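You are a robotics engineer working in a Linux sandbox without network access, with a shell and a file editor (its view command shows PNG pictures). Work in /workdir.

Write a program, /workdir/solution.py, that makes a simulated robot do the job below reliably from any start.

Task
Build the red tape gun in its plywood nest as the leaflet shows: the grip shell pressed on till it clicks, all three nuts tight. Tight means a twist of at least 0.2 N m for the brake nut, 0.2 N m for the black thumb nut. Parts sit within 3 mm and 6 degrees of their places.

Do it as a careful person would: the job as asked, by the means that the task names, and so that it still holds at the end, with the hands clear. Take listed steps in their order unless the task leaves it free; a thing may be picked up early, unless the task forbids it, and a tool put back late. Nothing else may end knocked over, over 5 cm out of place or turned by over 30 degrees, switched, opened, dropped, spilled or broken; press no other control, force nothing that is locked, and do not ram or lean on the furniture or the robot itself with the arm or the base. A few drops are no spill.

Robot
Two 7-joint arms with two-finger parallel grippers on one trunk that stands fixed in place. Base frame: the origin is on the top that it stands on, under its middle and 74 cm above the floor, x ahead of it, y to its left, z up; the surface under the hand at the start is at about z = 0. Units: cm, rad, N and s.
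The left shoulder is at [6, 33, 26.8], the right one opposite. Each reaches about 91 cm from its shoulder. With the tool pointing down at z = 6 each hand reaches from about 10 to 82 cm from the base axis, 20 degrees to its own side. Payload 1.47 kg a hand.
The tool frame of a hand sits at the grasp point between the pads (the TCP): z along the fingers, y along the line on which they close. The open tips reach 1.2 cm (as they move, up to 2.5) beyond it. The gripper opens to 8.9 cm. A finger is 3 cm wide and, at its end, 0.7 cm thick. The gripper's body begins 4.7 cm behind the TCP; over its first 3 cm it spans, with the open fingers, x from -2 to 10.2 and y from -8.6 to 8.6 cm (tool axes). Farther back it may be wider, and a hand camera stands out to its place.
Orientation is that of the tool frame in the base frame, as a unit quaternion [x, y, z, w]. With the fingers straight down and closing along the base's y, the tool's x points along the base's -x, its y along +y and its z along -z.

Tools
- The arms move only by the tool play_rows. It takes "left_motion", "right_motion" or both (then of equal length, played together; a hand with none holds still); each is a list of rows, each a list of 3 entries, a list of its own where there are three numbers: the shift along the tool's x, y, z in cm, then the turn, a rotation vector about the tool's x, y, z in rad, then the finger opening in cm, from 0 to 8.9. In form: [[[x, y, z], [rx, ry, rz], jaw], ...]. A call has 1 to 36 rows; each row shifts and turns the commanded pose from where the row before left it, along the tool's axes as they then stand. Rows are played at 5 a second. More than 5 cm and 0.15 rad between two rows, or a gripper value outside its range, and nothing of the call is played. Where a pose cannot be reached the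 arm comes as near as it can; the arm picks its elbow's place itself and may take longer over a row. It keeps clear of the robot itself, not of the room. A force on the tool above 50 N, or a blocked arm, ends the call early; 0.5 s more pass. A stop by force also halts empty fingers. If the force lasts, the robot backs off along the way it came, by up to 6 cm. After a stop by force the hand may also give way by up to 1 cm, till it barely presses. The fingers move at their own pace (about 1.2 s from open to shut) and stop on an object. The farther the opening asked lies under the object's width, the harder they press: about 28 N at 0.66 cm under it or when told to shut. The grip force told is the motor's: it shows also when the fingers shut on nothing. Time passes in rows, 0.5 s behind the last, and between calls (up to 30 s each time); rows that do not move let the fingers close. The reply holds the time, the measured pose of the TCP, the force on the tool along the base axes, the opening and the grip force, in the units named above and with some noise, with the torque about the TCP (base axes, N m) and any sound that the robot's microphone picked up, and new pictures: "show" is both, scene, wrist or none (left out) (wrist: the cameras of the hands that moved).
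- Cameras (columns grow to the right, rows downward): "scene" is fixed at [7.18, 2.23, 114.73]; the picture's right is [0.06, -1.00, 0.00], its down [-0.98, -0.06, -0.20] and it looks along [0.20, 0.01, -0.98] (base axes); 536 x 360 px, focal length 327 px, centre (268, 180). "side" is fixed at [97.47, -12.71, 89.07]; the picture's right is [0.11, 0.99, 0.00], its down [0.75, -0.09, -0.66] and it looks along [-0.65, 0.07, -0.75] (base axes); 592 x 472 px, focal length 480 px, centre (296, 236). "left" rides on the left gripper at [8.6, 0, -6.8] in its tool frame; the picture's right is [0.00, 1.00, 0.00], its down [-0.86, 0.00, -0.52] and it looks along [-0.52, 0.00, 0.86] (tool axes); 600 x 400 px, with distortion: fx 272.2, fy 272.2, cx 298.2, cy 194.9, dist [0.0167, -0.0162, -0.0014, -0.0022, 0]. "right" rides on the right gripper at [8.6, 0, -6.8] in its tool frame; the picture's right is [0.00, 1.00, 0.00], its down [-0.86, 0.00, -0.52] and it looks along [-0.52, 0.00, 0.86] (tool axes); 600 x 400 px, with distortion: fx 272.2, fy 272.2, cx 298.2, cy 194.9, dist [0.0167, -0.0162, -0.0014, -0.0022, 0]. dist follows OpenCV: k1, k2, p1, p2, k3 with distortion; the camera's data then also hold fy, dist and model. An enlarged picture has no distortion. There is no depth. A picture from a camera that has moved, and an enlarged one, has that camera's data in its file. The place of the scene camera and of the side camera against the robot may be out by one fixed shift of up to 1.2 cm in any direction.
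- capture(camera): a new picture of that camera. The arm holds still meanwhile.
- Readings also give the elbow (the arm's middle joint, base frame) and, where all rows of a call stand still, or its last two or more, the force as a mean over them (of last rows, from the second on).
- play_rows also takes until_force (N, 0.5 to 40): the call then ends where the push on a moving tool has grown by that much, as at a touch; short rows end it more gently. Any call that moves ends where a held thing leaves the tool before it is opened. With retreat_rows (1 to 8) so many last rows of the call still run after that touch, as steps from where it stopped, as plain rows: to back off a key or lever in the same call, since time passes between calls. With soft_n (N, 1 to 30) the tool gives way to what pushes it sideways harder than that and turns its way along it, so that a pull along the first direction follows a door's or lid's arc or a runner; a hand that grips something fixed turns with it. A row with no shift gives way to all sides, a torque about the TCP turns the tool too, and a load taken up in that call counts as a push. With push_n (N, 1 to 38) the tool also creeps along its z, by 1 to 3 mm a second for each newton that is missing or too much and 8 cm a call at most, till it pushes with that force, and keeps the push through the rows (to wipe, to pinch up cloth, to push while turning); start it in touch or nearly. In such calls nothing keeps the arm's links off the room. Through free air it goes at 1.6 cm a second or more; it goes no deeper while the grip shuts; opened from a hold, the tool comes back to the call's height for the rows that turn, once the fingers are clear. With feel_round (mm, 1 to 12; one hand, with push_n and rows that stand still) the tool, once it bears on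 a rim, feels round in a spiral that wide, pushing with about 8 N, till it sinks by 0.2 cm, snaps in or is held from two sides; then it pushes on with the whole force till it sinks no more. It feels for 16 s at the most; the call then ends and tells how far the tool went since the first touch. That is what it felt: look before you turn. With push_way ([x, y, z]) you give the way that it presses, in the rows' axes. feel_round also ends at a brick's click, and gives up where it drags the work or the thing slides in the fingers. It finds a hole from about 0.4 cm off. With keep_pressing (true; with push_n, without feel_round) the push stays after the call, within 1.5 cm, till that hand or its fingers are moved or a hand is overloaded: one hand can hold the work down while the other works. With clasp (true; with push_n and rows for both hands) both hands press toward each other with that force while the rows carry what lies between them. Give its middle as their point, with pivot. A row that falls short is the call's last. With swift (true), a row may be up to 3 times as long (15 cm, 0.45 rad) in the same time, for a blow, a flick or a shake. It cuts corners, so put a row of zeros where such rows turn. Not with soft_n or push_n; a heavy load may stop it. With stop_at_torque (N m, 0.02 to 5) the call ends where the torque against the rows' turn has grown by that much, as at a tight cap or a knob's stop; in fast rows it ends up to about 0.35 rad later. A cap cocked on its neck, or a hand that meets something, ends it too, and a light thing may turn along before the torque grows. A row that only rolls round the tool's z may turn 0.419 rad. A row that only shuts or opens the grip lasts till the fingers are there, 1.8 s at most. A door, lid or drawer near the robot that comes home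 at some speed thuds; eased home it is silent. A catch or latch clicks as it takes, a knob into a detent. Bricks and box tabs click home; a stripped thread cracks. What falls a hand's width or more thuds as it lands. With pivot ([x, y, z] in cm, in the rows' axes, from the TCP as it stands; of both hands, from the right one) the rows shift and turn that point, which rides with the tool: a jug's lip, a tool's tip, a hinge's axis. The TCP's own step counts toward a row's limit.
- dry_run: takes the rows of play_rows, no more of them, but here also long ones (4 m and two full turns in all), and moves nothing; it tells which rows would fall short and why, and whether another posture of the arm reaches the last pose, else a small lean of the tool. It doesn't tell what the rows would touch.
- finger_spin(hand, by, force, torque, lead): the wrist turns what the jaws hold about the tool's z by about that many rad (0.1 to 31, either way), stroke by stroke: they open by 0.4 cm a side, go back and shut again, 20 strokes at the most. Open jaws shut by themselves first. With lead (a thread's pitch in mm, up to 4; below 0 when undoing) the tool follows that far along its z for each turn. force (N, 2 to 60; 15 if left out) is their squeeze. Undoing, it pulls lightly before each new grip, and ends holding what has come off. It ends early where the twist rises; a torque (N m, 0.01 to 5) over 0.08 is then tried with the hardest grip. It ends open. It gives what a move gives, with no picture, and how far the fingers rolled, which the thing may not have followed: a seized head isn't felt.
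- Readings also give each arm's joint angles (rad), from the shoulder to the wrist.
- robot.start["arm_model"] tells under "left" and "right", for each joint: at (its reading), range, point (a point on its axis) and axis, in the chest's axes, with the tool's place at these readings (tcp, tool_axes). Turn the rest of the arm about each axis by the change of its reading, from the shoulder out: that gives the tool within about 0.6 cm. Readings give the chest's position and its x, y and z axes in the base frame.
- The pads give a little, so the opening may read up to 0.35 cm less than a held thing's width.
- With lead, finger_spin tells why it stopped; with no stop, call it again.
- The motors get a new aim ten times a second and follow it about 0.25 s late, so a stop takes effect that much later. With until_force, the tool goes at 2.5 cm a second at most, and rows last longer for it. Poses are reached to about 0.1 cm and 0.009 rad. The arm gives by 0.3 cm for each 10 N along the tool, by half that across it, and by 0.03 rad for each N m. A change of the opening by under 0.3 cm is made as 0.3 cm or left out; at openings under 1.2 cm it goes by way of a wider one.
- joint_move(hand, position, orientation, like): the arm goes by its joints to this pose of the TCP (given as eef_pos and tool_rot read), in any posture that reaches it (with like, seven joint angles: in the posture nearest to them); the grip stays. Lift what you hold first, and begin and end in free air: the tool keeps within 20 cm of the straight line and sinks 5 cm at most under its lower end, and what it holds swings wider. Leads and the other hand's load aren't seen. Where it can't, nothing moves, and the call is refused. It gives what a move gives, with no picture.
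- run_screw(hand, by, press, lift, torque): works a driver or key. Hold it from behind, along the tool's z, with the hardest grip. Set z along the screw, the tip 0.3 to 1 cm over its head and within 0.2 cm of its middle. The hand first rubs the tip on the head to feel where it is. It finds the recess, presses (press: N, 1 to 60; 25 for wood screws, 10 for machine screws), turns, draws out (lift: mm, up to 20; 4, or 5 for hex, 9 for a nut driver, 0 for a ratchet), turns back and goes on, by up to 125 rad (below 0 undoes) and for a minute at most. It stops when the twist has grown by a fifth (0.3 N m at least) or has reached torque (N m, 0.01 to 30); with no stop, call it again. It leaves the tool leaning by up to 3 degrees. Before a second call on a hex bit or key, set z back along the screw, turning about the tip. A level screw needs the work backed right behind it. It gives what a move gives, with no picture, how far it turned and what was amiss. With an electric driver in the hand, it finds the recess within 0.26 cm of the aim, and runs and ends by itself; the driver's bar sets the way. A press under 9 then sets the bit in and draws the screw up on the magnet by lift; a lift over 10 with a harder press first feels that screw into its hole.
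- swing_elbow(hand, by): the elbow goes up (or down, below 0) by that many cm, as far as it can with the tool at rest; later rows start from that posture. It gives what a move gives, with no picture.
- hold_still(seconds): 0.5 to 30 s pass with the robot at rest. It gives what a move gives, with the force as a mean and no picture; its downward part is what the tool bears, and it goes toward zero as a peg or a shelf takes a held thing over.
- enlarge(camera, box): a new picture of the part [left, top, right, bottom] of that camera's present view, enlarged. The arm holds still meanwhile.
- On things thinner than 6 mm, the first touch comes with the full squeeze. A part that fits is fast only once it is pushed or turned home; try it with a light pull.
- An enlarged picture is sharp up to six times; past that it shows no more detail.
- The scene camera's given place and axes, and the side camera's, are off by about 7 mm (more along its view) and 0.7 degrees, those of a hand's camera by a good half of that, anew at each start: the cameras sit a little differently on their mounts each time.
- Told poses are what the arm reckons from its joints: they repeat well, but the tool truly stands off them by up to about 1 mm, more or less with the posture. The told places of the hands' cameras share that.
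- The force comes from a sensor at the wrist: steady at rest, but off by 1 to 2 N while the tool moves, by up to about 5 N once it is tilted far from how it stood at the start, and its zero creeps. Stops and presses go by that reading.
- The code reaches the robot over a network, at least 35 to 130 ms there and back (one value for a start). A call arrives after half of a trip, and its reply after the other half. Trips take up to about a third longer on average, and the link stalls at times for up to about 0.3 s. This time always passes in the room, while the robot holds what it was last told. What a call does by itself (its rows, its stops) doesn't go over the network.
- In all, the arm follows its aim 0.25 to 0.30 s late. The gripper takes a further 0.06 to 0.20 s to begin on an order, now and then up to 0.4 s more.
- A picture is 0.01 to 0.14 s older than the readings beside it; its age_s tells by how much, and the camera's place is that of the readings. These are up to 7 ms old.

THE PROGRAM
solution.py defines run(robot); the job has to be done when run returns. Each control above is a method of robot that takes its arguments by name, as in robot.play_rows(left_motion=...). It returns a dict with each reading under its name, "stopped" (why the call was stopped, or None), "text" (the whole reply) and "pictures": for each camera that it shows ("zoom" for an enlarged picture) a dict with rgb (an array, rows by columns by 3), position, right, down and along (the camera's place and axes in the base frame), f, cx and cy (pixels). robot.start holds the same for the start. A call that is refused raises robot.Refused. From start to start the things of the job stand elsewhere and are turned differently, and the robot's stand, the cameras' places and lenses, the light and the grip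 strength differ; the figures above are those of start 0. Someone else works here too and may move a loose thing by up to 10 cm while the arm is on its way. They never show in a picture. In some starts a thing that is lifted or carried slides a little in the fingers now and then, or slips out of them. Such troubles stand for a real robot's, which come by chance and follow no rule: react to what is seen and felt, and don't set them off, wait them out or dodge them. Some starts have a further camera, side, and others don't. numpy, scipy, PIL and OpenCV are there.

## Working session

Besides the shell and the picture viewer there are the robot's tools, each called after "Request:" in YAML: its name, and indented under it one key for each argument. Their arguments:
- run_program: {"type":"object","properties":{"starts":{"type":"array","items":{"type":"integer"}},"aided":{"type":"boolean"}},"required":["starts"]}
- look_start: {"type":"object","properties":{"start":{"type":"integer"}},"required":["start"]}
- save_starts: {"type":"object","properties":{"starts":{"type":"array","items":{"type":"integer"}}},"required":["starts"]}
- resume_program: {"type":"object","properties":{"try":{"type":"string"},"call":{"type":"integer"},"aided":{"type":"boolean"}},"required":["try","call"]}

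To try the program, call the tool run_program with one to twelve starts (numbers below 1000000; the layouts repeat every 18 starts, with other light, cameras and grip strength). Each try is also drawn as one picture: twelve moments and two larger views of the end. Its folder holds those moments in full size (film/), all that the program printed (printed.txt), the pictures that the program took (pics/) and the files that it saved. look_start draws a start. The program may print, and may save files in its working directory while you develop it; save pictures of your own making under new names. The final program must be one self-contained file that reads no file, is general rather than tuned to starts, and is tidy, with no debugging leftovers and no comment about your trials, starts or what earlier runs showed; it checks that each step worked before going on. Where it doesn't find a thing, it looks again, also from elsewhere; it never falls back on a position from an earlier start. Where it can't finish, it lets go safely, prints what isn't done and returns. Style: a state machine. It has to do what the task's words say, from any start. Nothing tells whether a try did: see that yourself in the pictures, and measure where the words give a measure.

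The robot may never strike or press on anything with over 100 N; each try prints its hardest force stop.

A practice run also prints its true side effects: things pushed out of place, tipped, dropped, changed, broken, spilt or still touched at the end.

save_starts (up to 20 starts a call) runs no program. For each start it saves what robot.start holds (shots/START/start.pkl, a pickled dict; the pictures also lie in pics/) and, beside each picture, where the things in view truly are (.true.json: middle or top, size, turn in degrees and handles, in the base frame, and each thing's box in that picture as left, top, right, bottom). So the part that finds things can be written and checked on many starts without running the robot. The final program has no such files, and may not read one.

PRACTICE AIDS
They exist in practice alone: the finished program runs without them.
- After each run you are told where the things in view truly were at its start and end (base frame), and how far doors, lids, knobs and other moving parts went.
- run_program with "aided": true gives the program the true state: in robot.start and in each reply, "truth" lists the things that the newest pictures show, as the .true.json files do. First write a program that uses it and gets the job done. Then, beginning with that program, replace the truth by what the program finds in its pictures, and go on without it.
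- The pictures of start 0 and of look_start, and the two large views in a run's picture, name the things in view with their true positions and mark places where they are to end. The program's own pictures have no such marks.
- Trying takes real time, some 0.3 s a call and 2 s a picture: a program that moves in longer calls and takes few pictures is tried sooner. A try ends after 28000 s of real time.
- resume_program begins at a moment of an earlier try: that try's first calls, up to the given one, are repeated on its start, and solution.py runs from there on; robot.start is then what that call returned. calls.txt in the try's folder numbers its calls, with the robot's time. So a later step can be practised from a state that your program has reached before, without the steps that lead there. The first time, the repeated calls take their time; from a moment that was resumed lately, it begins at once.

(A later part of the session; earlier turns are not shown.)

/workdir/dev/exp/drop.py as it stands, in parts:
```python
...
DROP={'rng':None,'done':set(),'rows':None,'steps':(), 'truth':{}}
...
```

Request:
run_program:
  starts: [0,11,12,15]
  aided: true

```text
start 0: the program ran to its end; ended at 2835 s after 1052 calls; force stops 0; side effects: none; picture: runs/026_start0/film.png
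truly, at the start (base frame, cm): brake pad middle [27.5, 23.0, 2.0], turned -90.0 degrees; tape hub middle [18.5, -22.3, 2.0], turned 118.0 degrees; blue tape roll middle [25.2, -52.4, 2.4], turned -86.0 degrees; brake spring middle [12.7, -10.4, 0.6], turned 148.0 degrees; brass washer middle [27.5, 11.2, 2.0], turned -90.0 degrees; tape guide middle [22.2, -7.6, 2.5], turned 26.0 degrees; tape wiper middle [63.6, 25.7, 2.5], turned 176.0 degrees; rubber roller middle [47.8, -19.3, 2.5], turned -171.0 degrees; spacer sleeve middle [39.5, 29.0, 2.6], turned 145.0 degrees; spacer sleeve middle [22.2, -1.5, 2.6], turned -153.0 degrees; side plate middle [42.0, -35.4, 1.4], turned -105.0 degrees; brake nut middle [51.0, -50.6, 0.8], turned -79.0 degrees; black thumb nut middle [37.2, -55.4, 0.8], turned -158.0 degrees; black thumb nut middle [15.7, -45.7, 0.8], turned -65.0 degrees; grip shell middle [27.6, -35.7, 0.9], turned -155.0 degrees; peg board middle [35.8, 17.0, 1.2], turned -90.0 degrees
truly, at the end (base frame, cm): brake pad middle [27.5, 23.0, 2.0], turned -90.0 degrees; tape hub middle [18.5, -22.3, 2.0], turned 118.0 degrees; blue tape roll middle [25.2, -52.4, 2.4], turned -86.0 degrees; brake spring middle [12.7, -10.4, 0.6], turned 148.0 degrees; brass washer middle [27.5, 11.2, 2.0], turned -90.0 degrees; tape guide middle [41.3, -14.3, 3.7], turned -90.0 degrees; tape wiper middle [56.0, -36.1, 0.3], turned 0.0 degrees; rubber roller middle [40.8, -16.5, 3.7], turned 112.0 degrees; spacer sleeve middle [39.5, 29.0, 2.6], turned 145.0 degrees; spacer sleeve middle [22.2, -1.5, 2.6], turned -153.0 degrees; side plate middle [42.1, -35.4, 1.4], turned -104.0 degrees; brake nut middle [51.0, -50.6, 0.8], turned -79.0 degrees; black thumb nut middle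 [37.2, -55.4, 0.8], turned -158.0 degrees; black thumb nut middle [15.7, -45.7, 0.8], turned -65.0 degrees; grip shell middle [38.2, -4.9, 2.3], turned 61.0 degrees; tape gun frame middle [36.5, -10.9, 5.0], turned -90.0 degrees
TROUBLE grip shell set_down there is no free spot for the grip shell
TROUBLE grip shell set_down there is no free spot for the grip shell
TROUBLE grip shell set_down there is no free spot for the grip shell
SKIPPED grip shell
TROUBLE tape wiper carry the left arm was stopped on its way: the held thing left the tool
TROUBLE tape wiper carry the left arm was stopped on its way: the held thing left the tool
SKIPPED tape wiper
TROUBLE tape guide carry the right arm was stopped on its way: the held thing left the tool
TROUBLE tape guide carry the right arm was stopped on its way: the held thing left the tool
TROUBLE rubber roller carry the right arm was stopped on its way: the held thing left the tool
 last: choose_part 1052

start 11: the program ran to its end; ended at 2309 s after 931 calls; force stops 0; side effects: none; picture: runs/026_start11/film.png
truly, at the start (base frame, cm): brake pad middle [28.7, 35.6, 2.0], turned -90.0 degrees; tape hub middle [20.9, -14.8, 2.0], turned -102.0 degrees; blue tape roll middle [27.6, -39.1, 2.4], turned -74.0 degrees; brake spring middle [18.0, 24.0, 0.6], turned -23.0 degrees; brass washer middle [28.7, 23.8, 2.0], turned -90.0 degrees; tape guide middle [48.0, 34.1, 3.5], turned -17.0 degrees; tape wiper middle [13.5, 7.8, 2.5], turned -50.0 degrees; rubber roller middle [22.4, 38.3, 2.5], turned -92.0 degrees; spacer sleeve middle [45.7, 44.1, 2.6], turned 108.0 degrees; spacer sleeve middle [33.1, 45.1, 2.6], turned 80.0 degrees; side plate middle [39.9, -23.1, 1.4], turned -122.0 degrees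; brake nut middle [18.4, -3.5, 0.8], turned 4.0 degrees; black thumb nut middle [38.9, -38.3, 0.8], turned 15.0 degrees; black thumb nut middle [24.1, -29.0, 0.8], turned 0.0 degrees; grip shell middle [52.8, -39.6, 0.9], turned -25.0 degrees; tape gun frame middle [36.5, 4.1, 5.0], turned -90.0 degrees
truly, at the end (base frame, cm): brake pad middle [28.7, 35.6, 2.0], turned -90.0 degrees; tape hub middle [20.9, -14.8, 2.0], turned -102.0 degrees; blue tape roll middle [27.6, -39.1, 2.4], turned -74.0 degrees; brake spring middle [18.0, 24.0, 0.6], turned -23.0 degrees; brass washer middle [28.7, 23.8, 2.0], turned -90.0 degrees; tape guide middle [41.2, 0.8, 3.7], turned -91.0 degrees; tape wiper middle [43.2, -6.6, 3.9], turned -90.0 degrees; rubber roller middle [40.8, -1.4, 3.7], turned 176.0 degrees; spacer sleeve middle [45.7, 44.1, 2.6], turned 108.0 degrees; spacer sleeve middle [33.1, 45.1, 2.6], turned 80.0 degrees; side plate middle [39.9, -23.1, 1.4], turned -122.0 degrees; brake nut middle [18.4, -3.5, 0.8], turned 4.0 degrees; black thumb nut middle [38.9, -38.3, 0.8], turned 15.0 degrees; black thumb nut middle [24.1, -29.0, 0.8], turned 0.0 degrees; grip shell middle [48.9, -5.0, 0.9], turned -95.0 degrees; tape gun frame middle [36.4, 4.2, 5.0], turned -90.0 degrees
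TROUBLE grip shell approach no hand can take the grip shell
TROUBLE grip shell approach no hand can take the grip shell
TROUBLE grip shell approach no hand can take the grip shell
TROUBLE grip shell approach no hand can take the grip shell
SKIPPED grip shell
TROUBLE tape wiper carry the right arm was stopped on its way: the held thing left the tool
TROUBLE tape wiper carry the right arm was stopped on its way: the held thing left the tool
TROUBLE tape guide carry the left arm was stopped on its way: the held thing left the tool
TROUBLE tape guide carry the right arm was stopped on its way: the held thing left the tool
TROUBLE rubber roller grasp the right arm was stopped on its way: the held thing left the tool
 last: choose_part 931

start 12: the program ran to its end; ended at 4654 s after 2029 calls; force stops 0; side effects: none; picture: runs/026_start12/film.png
truly, at the start (base frame, cm): brake pad middle [27.5, 43.0, 2.0], turned -90.0 degrees; tape hub middle [31.7, -12.2, 2.0], turned -53.0 degrees; blue tape roll middle [20.8, -28.8, 2.4], turned 49.0 degrees; brake spring middle [22.9, 15.9, 0.6], turned -105.0 degrees; brass washer middle [27.5, 31.2, 2.0], turned -90.0 degrees; tape guide middle [21.7, 35.4, 2.5], turned 2.0 degrees; tape wiper middle [55.8, 47.3, 2.5], turned 92.0 degrees; rubber roller middle [37.2, 37.7, 3.5], turned 117.0 degrees; spacer sleeve middle [39.4, 31.3, 3.6], turned 151.0 degrees; spacer sleeve middle [36.7, 49.3, 2.6], turned -40.0 degrees; side plate middle [45.9, -17.8, 1.4], turned -115.0 degrees; brake nut middle [51.1, -38.7, 0.8], turned -26.0 degrees; black thumb nut middle [20.0, 5.3, 0.8], turned 180.0 degrees; black thumb nut middle [14.0, -1.1, 0.8], turned -125.0 degrees; grip shell middle [58.6,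 -26.6, 0.9], turned 48.0 degrees; tape gun frame middle [36.5, 9.1, 5.0], turned -90.0 degrees
truly, at the end (base frame, cm): brake pad middle [27.5, 43.0, 2.0], turned -90.0 degrees; tape hub middle [31.7, -12.3, 2.0], turned -53.0 degrees; blue tape roll middle [20.8, -28.8, 2.4], turned 49.0 degrees; brake spring middle [22.9, 15.9, 0.6], turned -105.0 degrees; brass washer middle [27.5, 31.2, 2.0], turned -90.0 degrees; tape guide middle [28.0, -8.7, 2.9], turned 54.0 degrees; tape wiper middle [43.2, -1.8, 3.9], turned -89.0 degrees; rubber roller middle [40.6, 3.4, 3.7], turned 90.0 degrees; spacer sleeve middle [41.7, 33.4, 1.6], turned 143.0 degrees; spacer sleeve middle [36.7, 49.3, 2.6], turned -40.0 degrees; side plate middle [45.9, -17.8, 1.4], turned -115.0 degrees; brake nut middle [51.1, -38.7, 0.8], turned -26.0 degrees; black thumb nut middle [20.0, 5.3, 0.8], turned 180.0 degrees; black thumb nut middle [14.1, -0.4, 0.8], turned -128.0 degrees; grip shell middle [24.1, -8.1, 1.7], turned 96.0 degrees; tape gun leaflet middle [61.0, 12.7, 13.3], turned -89.0 degrees
TROUBLE tape wiper carry the left arm was stopped on its way: the held thing left the tool
TROUBLE tape wiper carry the left arm was stopped on its way: the held thing left the tool
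TROUBLE tape guide carry the right arm was stopped on its way: the held thing left the tool
TROUBLE tape guide carry the left arm was stopped on its way: the held thing left the tool
TROUBLE tape guide seek the tape guide was not found again
TROUBLE tape guide approach no hand can take the tape guide
TROUBLE tape guide seek the tape guide was not found again
TROUBLE tape guide seek the tape guide was not found again
SKIPPED tape guide
TROUBLE rubber roller carry the left arm was stopped on its way: the held thing left the tool
 last: choose_part 2029

start 15: the program ran to its end; ended at 4465 s after 1761 calls; force stops 2, the hardest at 50 N; side effects: none; picture: runs/026_start15/film.png
truly, at the start (base frame, cm): brake pad middle [27.5, 15.4, 2.0], turned -93.0 degrees; tape hub middle [35.0, -41.2, 2.0], turned -105.0 degrees; blue tape roll middle [11.2, -47.4, 2.4], turned 95.0 degrees; brake spring middle [14.0, -8.1, 0.6], turned 163.0 degrees; brass washer middle [26.8, 3.6, 2.0], turned -93.0 degrees; tape guide middle [21.2, -15.6, 2.5], turned -119.0 degrees; tape wiper middle [10.4, 7.8, 2.5], turned -95.0 degrees; rubber roller middle [30.6, 9.0, 3.5], turned 176.0 degrees; spacer sleeve middle [39.1, 16.6, 3.6], turned -118.0 degrees; spacer sleeve middle [21.6, -10.5, 2.6], turned -98.0 degrees; side plate middle [46.4, -44.5, 1.4], turned -87.0 degrees; brake nut middle [34.9, -59.7, 0.8], turned -77.0 degrees; black thumb nut middle [43.3, -54.7, 0.8], turned 18.0 degrees; black thumb nut middle [25.0, -33.4, 0.8], turned -126.0 degrees; grip shell middle [60.7, -52.2, 0.9], turned 38.0 degrees; tape gun leaflet middle [59.8, -10.4, 13.3], turned -88.0 degrees
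truly, at the end (base frame, cm): brake pad middle [27.5, 15.4, 2.0], turned -93.0 degrees; tape hub middle [35.0, -41.2, 2.0], turned -105.0 degrees; blue tape roll middle [11.2, -47.4, 2.4], turned 95.0 degrees; brake spring middle [14.0, -8.1, 0.6], turned 163.0 degrees; brass washer middle [26.8, 3.6, 2.0], turned -93.0 degrees; tape guide middle [41.3, -18.3, 4.4], turned -121.0 degrees; tape wiper middle [14.0, 6.8, 0.6], turned 90.0 degrees; rubber roller middle [48.4, 5.1, 1.4], turned -178.0 degrees; spacer sleeve middle [39.1, 16.6, 3.6], turned -118.0 degrees; spacer sleeve middle [21.6, -10.5, 2.6], turned -98.0 degrees; side plate middle [46.4, -44.5, 1.4], turned -87.0 degrees; brake nut middle [34.9, -59.7, 0.8], turned -77.0 degrees; black thumb nut middle [43.3, -54.7, 0.8], turned 18.0 degrees; black thumb nut middle [25.0, -33.4, 0.8], turned -126.0 degrees; grip shell middle [29.2, -10.5, 2.3], turned -89.0 degrees; tape gun frame middle [39.3, -15.3, 5.5], turned -79.0 degrees
TROUBLE tape guide grasp the tape guide is not between the fingers
TROUBLE tape guide grasp the fingers met something on their way to the tape guide
TROUBLE tape guide grasp the fingers met something on their way to the tape guide
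SKIPPED tape guide
TROUBLE rubber roller carry the left arm was stopped on its way: the held thing left the tool
TROUBLE rubber roller seek the rubber roller was not found again
TROUBLE rubber roller seek the rubber roller was not found again
TROUBLE rubber roller seek the rubber roller was not found again
TROUBLE rubber roller seek the rubber roller was not found again
SKIPPED rubber roller
 last: choose_part 1761
```

```bash
cd /workdir; cat > dev/brief.sh <<'E'
#!/bin/bash
# brief.sh RUN : compact story of a run
awk '/^\[[0-9]+ t=/{n=$1; sub(/\[/,"",n)} /^DROP|^TROUBLE|^SKIP|SEEK|   pick|next_part|CRASH/{print n": "$0}' $1/out.txt | sed 's/array//g; s/the held thing left the tool/LEFT/; s/arm was stopped on its way//; s/  */ /g' | cut -c1-${2:-170}
E
chmod +x dev/brief.sh; dev/brief.sh runs/026_start0; echo; dev/brief.sh runs/026_start11
```

```text
123: pick right w=3.40 tilt=0.00 aside=0.00 overlap=1.12 tcp=[ 29.4 -34.8 2.9] -> carry
132: DROP grip shell carry 6 18 [ 35.4 -21. 13.4]
132: TROUBLE grip shell carry the right : LEFT
137: SEEK grip shell believed (([ 34.9, -37.6, 1. ]), ([0. , 0.08, 1. ])) truth [([34.8, -37.7, 0.9], 0)]
155: pick right w=3.40 tilt=0.00 aside=0.00 overlap=1.12 tcp=[ 34.2 -35.7 3. ] -> carry
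164: DROP grip shell carry 23 26 [32.6 -7.3 8.4]
164: TROUBLE grip shell carry the right : LEFT
169: SEEK grip shell believed (([38.9, -5.2, 2.3]), ([-0. , 0.01, -1. ])) truth [([38.9, -5.2, 2.3], 180)]
187: pick left w=3.40 tilt=4.14 aside=0.50 overlap=1.42 tcp=[39.5 -4. 4.1] -> set_down
198: TROUBLE grip shell set_down there is no free spot for the grip shell
200: TROUBLE grip shell set_down there is no free spot for the grip shell
202: TROUBLE grip shell set_down there is no free spot for the grip shell
204: TROUBLE grip shell set_down there is no free spot for the grip shell
205: SKIPPED grip shell
211: pick left w=1.10 tilt=0.00 aside=0.00 overlap=1.92 tcp=[65.5 26.1 5.5] -> carry
220: DROP tape wiper carry 19 36 [28.2 12.8 18. ]
220: TROUBLE tape wiper carry the left : LEFT
225: SEEK tape wiper believed (([30.5, 15.4, 3.5]), ([-0., 0., 1.])) truth [([30.4, 15.5, 3.5], 0)]
243: pick left w=1.10 tilt=0.00 aside=0.00 overlap=1.92 tcp=[31.1 17.3 6.5] -> carry
252: DROP tape wiper carry 4 18 [37.4 5.4 16. ]
252: TROUBLE tape wiper carry the left : LEFT
257: SEEK tape wiper believed (([35.5, 11.7, 1.4]), ([-0.09, -1. , -0. ])) truth [([35.5, 11.7, 1.6], 90)]
275: pick left w=5.00 tilt=0.09 aside=0.00 overlap=1.02 tcp=[36. 13.6 3.4] -> set_down
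290: SEEK tape wiper believed (([34.5, 9.2, 1.3]), ([-0.21, -0.98, 0. ])) truth [([34.5, 9.2, 1.4], 90)]
308: pick left w=6.80 tilt=-0.77 aside=0.00 overlap=0.52 tcp=[36. 8.8 3.2] -> set_down
311: pick left w=6.80 tilt=1.27 aside=0.00 overlap=0.72 tcp=[35.8 8.8 3.1] -> set_down
326: SEEK tape wiper believed (([16.3, 5.1, 0.4]), ([-0.09, 1. , 0. ])) truth [([16.4, 5.0, 0.3], 90)]
345: pick right w=5.00 tilt=0.09 aside=0.00 overlap=1.02 tcp=[17.6 3.6 2.4] -> set_down
362: SEEK tape wiper believed (([ 56. , -36.1, 0.4]), ([-0.1, 1. , -0. ])) truth [([56.0, -36.1, 0.3], 90)]
380: pick right w=5.00 tilt=0.10 aside=0.00 overlap=1.02 tcp=[ 54.1 -36.1 2.4] -> set_down
395: SEEK tape wiper believed (([13.9, 8.9, 0.5]), ([-0.09, 1. , -0. ])) truth [([13.9, 8.8, 0.3], 90)]
414: pick right w=5.00 tilt=0.09 aside=0.00 overlap=1.02 tcp=[13.9 6.9 2.4] -> set_down
429: SEEK tape wiper believed (([ 56. , -36.2, 0.5]), ([-0.09, 1. , -0. ])) truth [([56.0, -36.2, 0.3], 90)]
447: pick right w=5.00 tilt=0.09 aside=0.00 overlap=1.02 tcp=[ 54.1 -36.2 2.4] -> set_down
462: SEEK tape wiper believed (([14. , 9. , 0.4]), ([-0.1 , 0.99, 0. ])) truth [([14.0, 9.0, 0.3], 90)]
481: pick right w=5.00 tilt=0.10 aside=0.00 overlap=1.02 tcp=[14. 7. 2.4] -> set_down
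496: SEEK tape wiper believed (([ 56.1, -36.2, 0.4]), ([-0.1 , 0.99, -0. ])) truth [([56.0, -36.2, 0.3], 90)]
514: pick right w=5.00 tilt=0.10 aside=0.00 overlap=1.02 tcp=[ 54.1 -36.2 2.4] -> set_down
529: SEEK tape wiper believed (([13.9, 8.9, 0.5]), ([-0.09, 1. , 0. ])) truth [([13.9, 8.8, 0.3], 90)]
548: pick right w=5.00 tilt=0.09 aside=0.00 overlap=1.02 tcp=[13.9 6.9 2.4] -> set_down
563: SEEK tape wiper believed (([ 56.1, -36.1, 0.4]), ([-0.1, 1. , 0. ])) truth [([56.0, -36.1, 0.3], 90)]
581: pick right w=5.00 tilt=0.10 aside=0.00 overlap=1.02 tcp=[ 54.1 -36.1 2.4] -> set_down
596: SEEK tape wiper believed (([14. , 8.9, 0.5]), ([-0.08, 1. , -0. ])) truth [([14.0, 8.8, 0.3], 90)]
615: pick right w=5.00 tilt=0.08 aside=0.00 overlap=1.02 tcp=[14. 6.9 2.4] -> set_down
630: SEEK tape wiper believed (([ 56.1, -36.1, 0.4]), ([-0.1, 1. , 0. ])) truth [([56.0, -36.1, 0.3], 90)]
648: pick right w=5.00 tilt=0.10 aside=0.00 overlap=1.02 tcp=[ 54.2 -36.1 2.4] -> set_down
663: SEEK tape wiper believed (([13.8, 8.8, 0.4]), ([-0.09, 1. , -0. ])) truth [([13.8, 8.8, 0.3], 90)]
682: pick right w=5.00 tilt=0.09 aside=0.00 overlap=1.02 tcp=[13.8 6.9 2.4] -> set_down
697: SEEK tape wiper believed (([ 56.1, -36.1, 0.4]), ([-0.1, 1. , -0. ])) truth [([56.0, -36.1, 0.3], 90)]
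715: SKIPPED tape wiper
715: pick right w=1.10 tilt=0.00 aside=0.00 overlap=1.92 tcp=[21.6 -8.1 5.5] -> carry
724: DROP tape guide carry 16 21 [ 41. -13.4 16. ]
724: TROUBLE tape guide carry the right : LEFT
729: SEEK tape guide believed (([ 42.2, -15.7, 3.5]), ([-1. , -0.02, -0. ])) truth [([42.2, -15.8, 3.5], 90)]
756: pick right w=1.10 tilt=-0.77 aside=-0.09 overlap=1.28 tcp=[ 44.7 -16.9 6. ] -> set_down
775: SEEK tape guide believed (([13.9, 8.9, 2.5]), ([-0., 0., 1.])) truth [([13.9, 9.0, 2.5], 0)]
796: pick right w=1.10 tilt=-0.00 aside=0.00 overlap=1.92 tcp=[14.7 8.9 5.5] -> carry
805: DROP tape guide carry 17 21 [ 40.9 -13.5 14.4]
805: TROUBLE tape guide carry the right : LEFT
810: SEEK tape guide believed (([42.4, -7.5, 2.5]), ([ 0.01, -1. , -0. ])) truth [([42.3, -7.5, 2.6], 90)]
828: pick right w=5.00 tilt=-2.33 aside=0.50 overlap=0.62 tcp=[42.6 -7.8 4. ] -> set_down
844: SEEK tape guide believed (([34.6, 9.5, 2.1]), ([ 0.01, -1. , 0. ])) truth [([34.5, 9.4, 2.2], 90)]
865: pick left w=4.91 tilt=-0.77 aside=0.00 overlap=0.52 tcp=[32.8 8.6 4.3] -> set_down
880: SEEK tape guide believed (([19.8, -9.2, 2.5]), ([0., 0., 1.])) truth [([19.7, -9.2, 2.5], 0)]
898: pick left w=1.10 tilt=-0.00 aside=0.00 overlap=1.92 tcp=[20.2 -8.4 5.5] -> carry
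903: SEEK tape guide believed (([16.9, -2.4, 2.5]), ([-0., 0., 1.])) truth [([16.8, -2.5, 2.5], 0)]
921: pick right w=1.10 tilt=-0.00 aside=0.00 overlap=1.92 tcp=[17.1 -1.6 5.5] -> carry
954: [954 t=2643.3 cpu=1368] next_part tape guide
954: pick right w=2.80 tilt=0.00 aside=0.00 overlap=1.92 tcp=[ 47.9 -19.3 5.5] -> carry
963: DROP rubber roller carry 1 7 [ 45.5 -18.4 16. ]
963: TROUBLE rubber roller carry the right : LEFT
968: SEEK rubber roller believed (([ 49.1, -24.3, 1.4]), ([-0., 1., 0.])) truth [([49.1, -24.3, 1.4], 90)]
986: pick right w=2.80 tilt=-0.77 aside=0.50 overlap=1.02 tcp=[ 50.2 -26.3 3.5] -> set_down
1005: SEEK rubber roller believed (([14. , 8.9, 2.5]), ([0., 0., 1.])) truth [([14.0, 8.9, 2.5], 0)]
1023: pick right w=2.80 tilt=-0.00 aside=0.00 overlap=1.92 tcp=[14. 8.9 5.5] -> carry
1052: [1052 t=2834.8 cpu=1414] next_part rubber roller

198: pick right w=3.40 tilt=-0.03 aside=0.00 overlap=1.12 tcp=[ 52.7 -39.5 3.5] -> carry
207: DROP grip shell carry 8 28 [ 52.2 -20.5 18. ]
207: TROUBLE grip shell carry the right : LEFT
212: SEEK grip shell believed (([ 53.4, -30.2, 0.9]), ([ 0. , -0.01, -1. ])) truth []
230: pick right w=3.40 tilt=-2.14 aside=0.50 overlap=1.40 tcp=[ 52.2 -30.5 2.7] -> set_down
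239: TROUBLE grip shell set_down there is no free spot for the grip shell
247: SEEK grip shell believed (([ 52.3, -35.1, 0.9]), ([-0., -0., 1.])) truth [([52.3, -35.1, 0.9], 0)]
265: pick right w=3.40 tilt=0.00 aside=0.00 overlap=1.12 tcp=[ 52.3 -35.1 2.9] -> carry
274: DROP grip shell carry 8 28 [ 50.9 -17.7 18. ]
274: TROUBLE grip shell carry the right : LEFT
279: SEEK grip shell believed (([ 52.5, -21.2, 1. ]), ([0.01, 0.01, 1. ])) truth [([52.4, -21.2, 0.9], 0)]
297: pick right w=3.40 tilt=-0.01 aside=0.00 overlap=1.12 tcp=[ 52.5 -21.2 3. ] -> carry
306: DROP grip shell carry 13 23 [38.2 4.6 17.9]
306: TROUBLE grip shell carry the right : LEFT
311: SEEK grip shell believed (([48.9, -5. , 0.9]), ([ 0. , -0.05, 1. ])) truth [([48.9, -5.0, 0.9], 0)]
334: TROUBLE grip shell approach no hand can take the grip shell
336: SEEK grip shell believed (([48.9, -5. , 0.9]), ([-0. , -0.06, 1. ])) truth [([48.9, -5.0, 0.9], 0)]
354: TROUBLE grip shell approach no hand can take the grip shell
356: SEEK grip shell believed (([48.9, -5. , 0.9]), ([-0. , 0.05, 1. ])) truth [([48.9, -5.0, 0.9], 0)]
374: TROUBLE grip shell approach no hand can take the grip shell
376: SEEK grip shell believed (([48.9, -5. , 0.8]), ([-0., -0., 1.])) truth [([48.9, -5.0, 0.9], 0)]
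394: TROUBLE grip shell approach no hand can take the grip shell
394: SKIPPED grip shell
394: pick right w=1.10 tilt=0.00 aside=0.00 overlap=1.92 tcp=[11.8 8.8 5.5] -> carry
403: DROP tape wiper carry 8 17 [33.4 2.6 16.1]
403: TROUBLE tape wiper carry the right : LEFT
408: SEEK tape wiper believed (([19.3, 4.4, 0.4]), ([-0.09, 1. , 0. ])) truth [([19.3, 4.4, 0.3], 90)]
426: pick right w=5.00 tilt=3.05 aside=0.00 overlap=1.00 tcp=[18.7 6.3 2.4] -> set_down
441: SEEK tape wiper believed (([29.5, -9.5, 1.8]), ([-0.09, 1. , 0. ])) truth [([29.5, -9.5, 1.7], 90)]
459: pick left w=6.80 tilt=-0.77 aside=0.00 overlap=1.40 tcp=[28.1 -9.7 3.3] -> set_down
488: SEEK tape wiper believed (([13.9, 8.8, 2.5]), ([ 0., -0., 1.])) truth [([14.0, 8.9, 2.5], 0)]
510: pick right w=1.10 tilt=-0.00 aside=0.00 overlap=1.92 tcp=[15.9 8.8 5.5] -> carry
519: DROP tape wiper carry 32 36 [40.7 -3. 15.9]
519: TROUBLE tape wiper carry the right : LEFT
524: SEEK tape wiper believed (([40.4, -2.5, 3.7]), ([0., 0., 1.])) truth [([40.4, -2.6, 3.7], 0)]
551: pick right w=1.10 tilt=-0.00 aside=-0.50 overlap=1.92 tcp=[38.3 -1.3 6.7] -> carry
580: [580 t=1397.9 cpu=658] next_part tape wiper
580: pick left w=1.10 tilt=0.00 aside=0.00 overlap=1.92 tcp=[47.2 34.1 6.5] -> carry
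591: DROP tape guide carry 11 16 [41.1 1.5 16. ]
591: TROUBLE tape guide carry the left : LEFT
596: SEEK tape guide believed (([48.9, 12.2, 1.6]), ([ 0.02, -0.98, 0.18])) truth [([48.8, 12.2, 1.7], 80)]
623: pick left w=4.91 tilt=-1.37 aside=1.00 overlap=2.56 tcp=[49. 12.9 3.6] -> set_down
638: SEEK tape guide believed (([13.9, 8.8, 1.2]), ([-0.01, -1. , 0. ])) truth [([13.9, 8.7, 1.2], 90)]
691: pick right w=5.00 tilt=0.01 aside=0.00 overlap=1.02 tcp=[13.7 8.3 2.3] -> set_down
706: SEEK tape guide believed (([38.4, 21.9, 2.1]), ([-0.01, -1. , 0. ])) truth [([38.3, 21.9, 2.2], 90)]
735: pick left w=4.91 tilt=-0.77 aside=0.00 overlap=1.06 tcp=[36.6 21.2 4.1] -> set_down
750: SEEK tape guide believed (([16.9, 5.9, 2.5]), ([-0., -0., 1.])) truth [([16.9, 5.8, 2.5], 0)]
794: pick right w=1.10 tilt=0.00 aside=0.00 overlap=1.92 tcp=[16.2 6.2 5.5] -> carry
803: DROP tape guide carry 10 15 [41.1 1.5 15.9]
803: TROUBLE tape guide carry the right : LEFT
808: SEEK tape guide believed (([35.8, 3. , 3.7]), ([ 0., -0., 1.])) truth [([35.7, 2.9, 3.7], 0)]
826: pick right w=1.10 tilt=-0.00 aside=0.00 overlap=1.92 tcp=[35.4 3.7 6.7] -> carry
855: [855 t=2198.1 cpu=1150] next_part tape guide
855: pick right w=2.80 tilt=0.30 aside=0.00 overlap=1.96 tcp=[22.8 37.9 5.4] -> set_down
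872: pick right w=2.80 tilt=0.00 aside=0.00 overlap=1.90 tcp=[14. 8.9 5.5] -> carry
877: DROP rubber roller grasp 4 6 [14.1 8.9 12.5]
877: TROUBLE rubber roller grasp the right : LEFT
884: SEEK rubber roller believed (([14.1, 8.9, 2.5]), ([ 0., -0., 1.])) truth [([14.1, 8.9, 2.5], 0)]
902: pick right w=2.80 tilt=0.00 aside=0.00 overlap=1.92 tcp=[14.1 8.9 5.5] -> carry
931: [931 t=2308.7 cpu=1160] next_part rubber roller
```

```bash
cd /workdir; ls; ls dev dev/src runs | head -120; wc -l dev/src/*.py
```

```text
all_truth.txt
dev
pics
runs
shots
show.py
solution.py
start0
dev:
big.pkl
brief.sh
build.py
calls.py
cams9.pkl
exp
guide_pose.pkl
kin_test.py
lib.py
logger.py
m_frame.py
m_frame2.py
m_frame3.py
m_frame4.py
m_p2.py
m_parts.py
mains
meas.py
mont.py
pio.py
poses.pkl
rv.py
src
src_016
src_019
src_023
src_024
src_025
stats.py
sub.py
sv.py
t_big.py
t_cand.py
t_chain.py
t_drop.py
t_frame.py
t_guide.py
t_ident.py
t_parts.py
t_plan.py
t_seed.py
t_stats.py
t_sum.py
t_tumble.py
x0.py
xf.npy
xf2.npy

dev/src:
10_geom.py
20_frame.py
25_parts.py
30_view.py
35_fit.py
37_search.py
40_arm.py
50_bench.py
55_grasp.py
60_finder.py
70_job.py

runs:
002_start0
003_start0
004_start0
005_start0
006_start0
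007_start0
008_start0
009_start9
010_start0
010_start6
011_start0
011_start6
012_start10
012_start13
012_start14
012_start16
012_start3
012_start5
012_start7
012_start8
012_start9
013_start0
014_start0
015_start0
016_start1
016_start2
016_start3
016_start4
016_start5
016_start8
017_start4
018_start4
019_start1
019_start3
019_start6
019_start8
020_start1
020_start3
020_start6
020_start8
021_start6
022_start1
023_start16
023_start6
023_start7
023_start9
024_start13
024_start14
024_start16
024_start7
025_start10
025_start2
025_start4
025_start5
026_start0
026_start11
026_start12
   222 dev/src/10_geom.py
    47 dev/src/20_frame.py
   270 dev/src/25_parts.py
   167 dev/src/30_view.py
    38 dev/src/35_fit.py
   171 dev/src/37_search.py
   199 dev/src/40_arm.py
   164 dev/src/50_bench.py
   175 dev/src/55_grasp.py
   234 dev/src/60_finder.py
   526 dev/src/70_job.py
  2213 total
```

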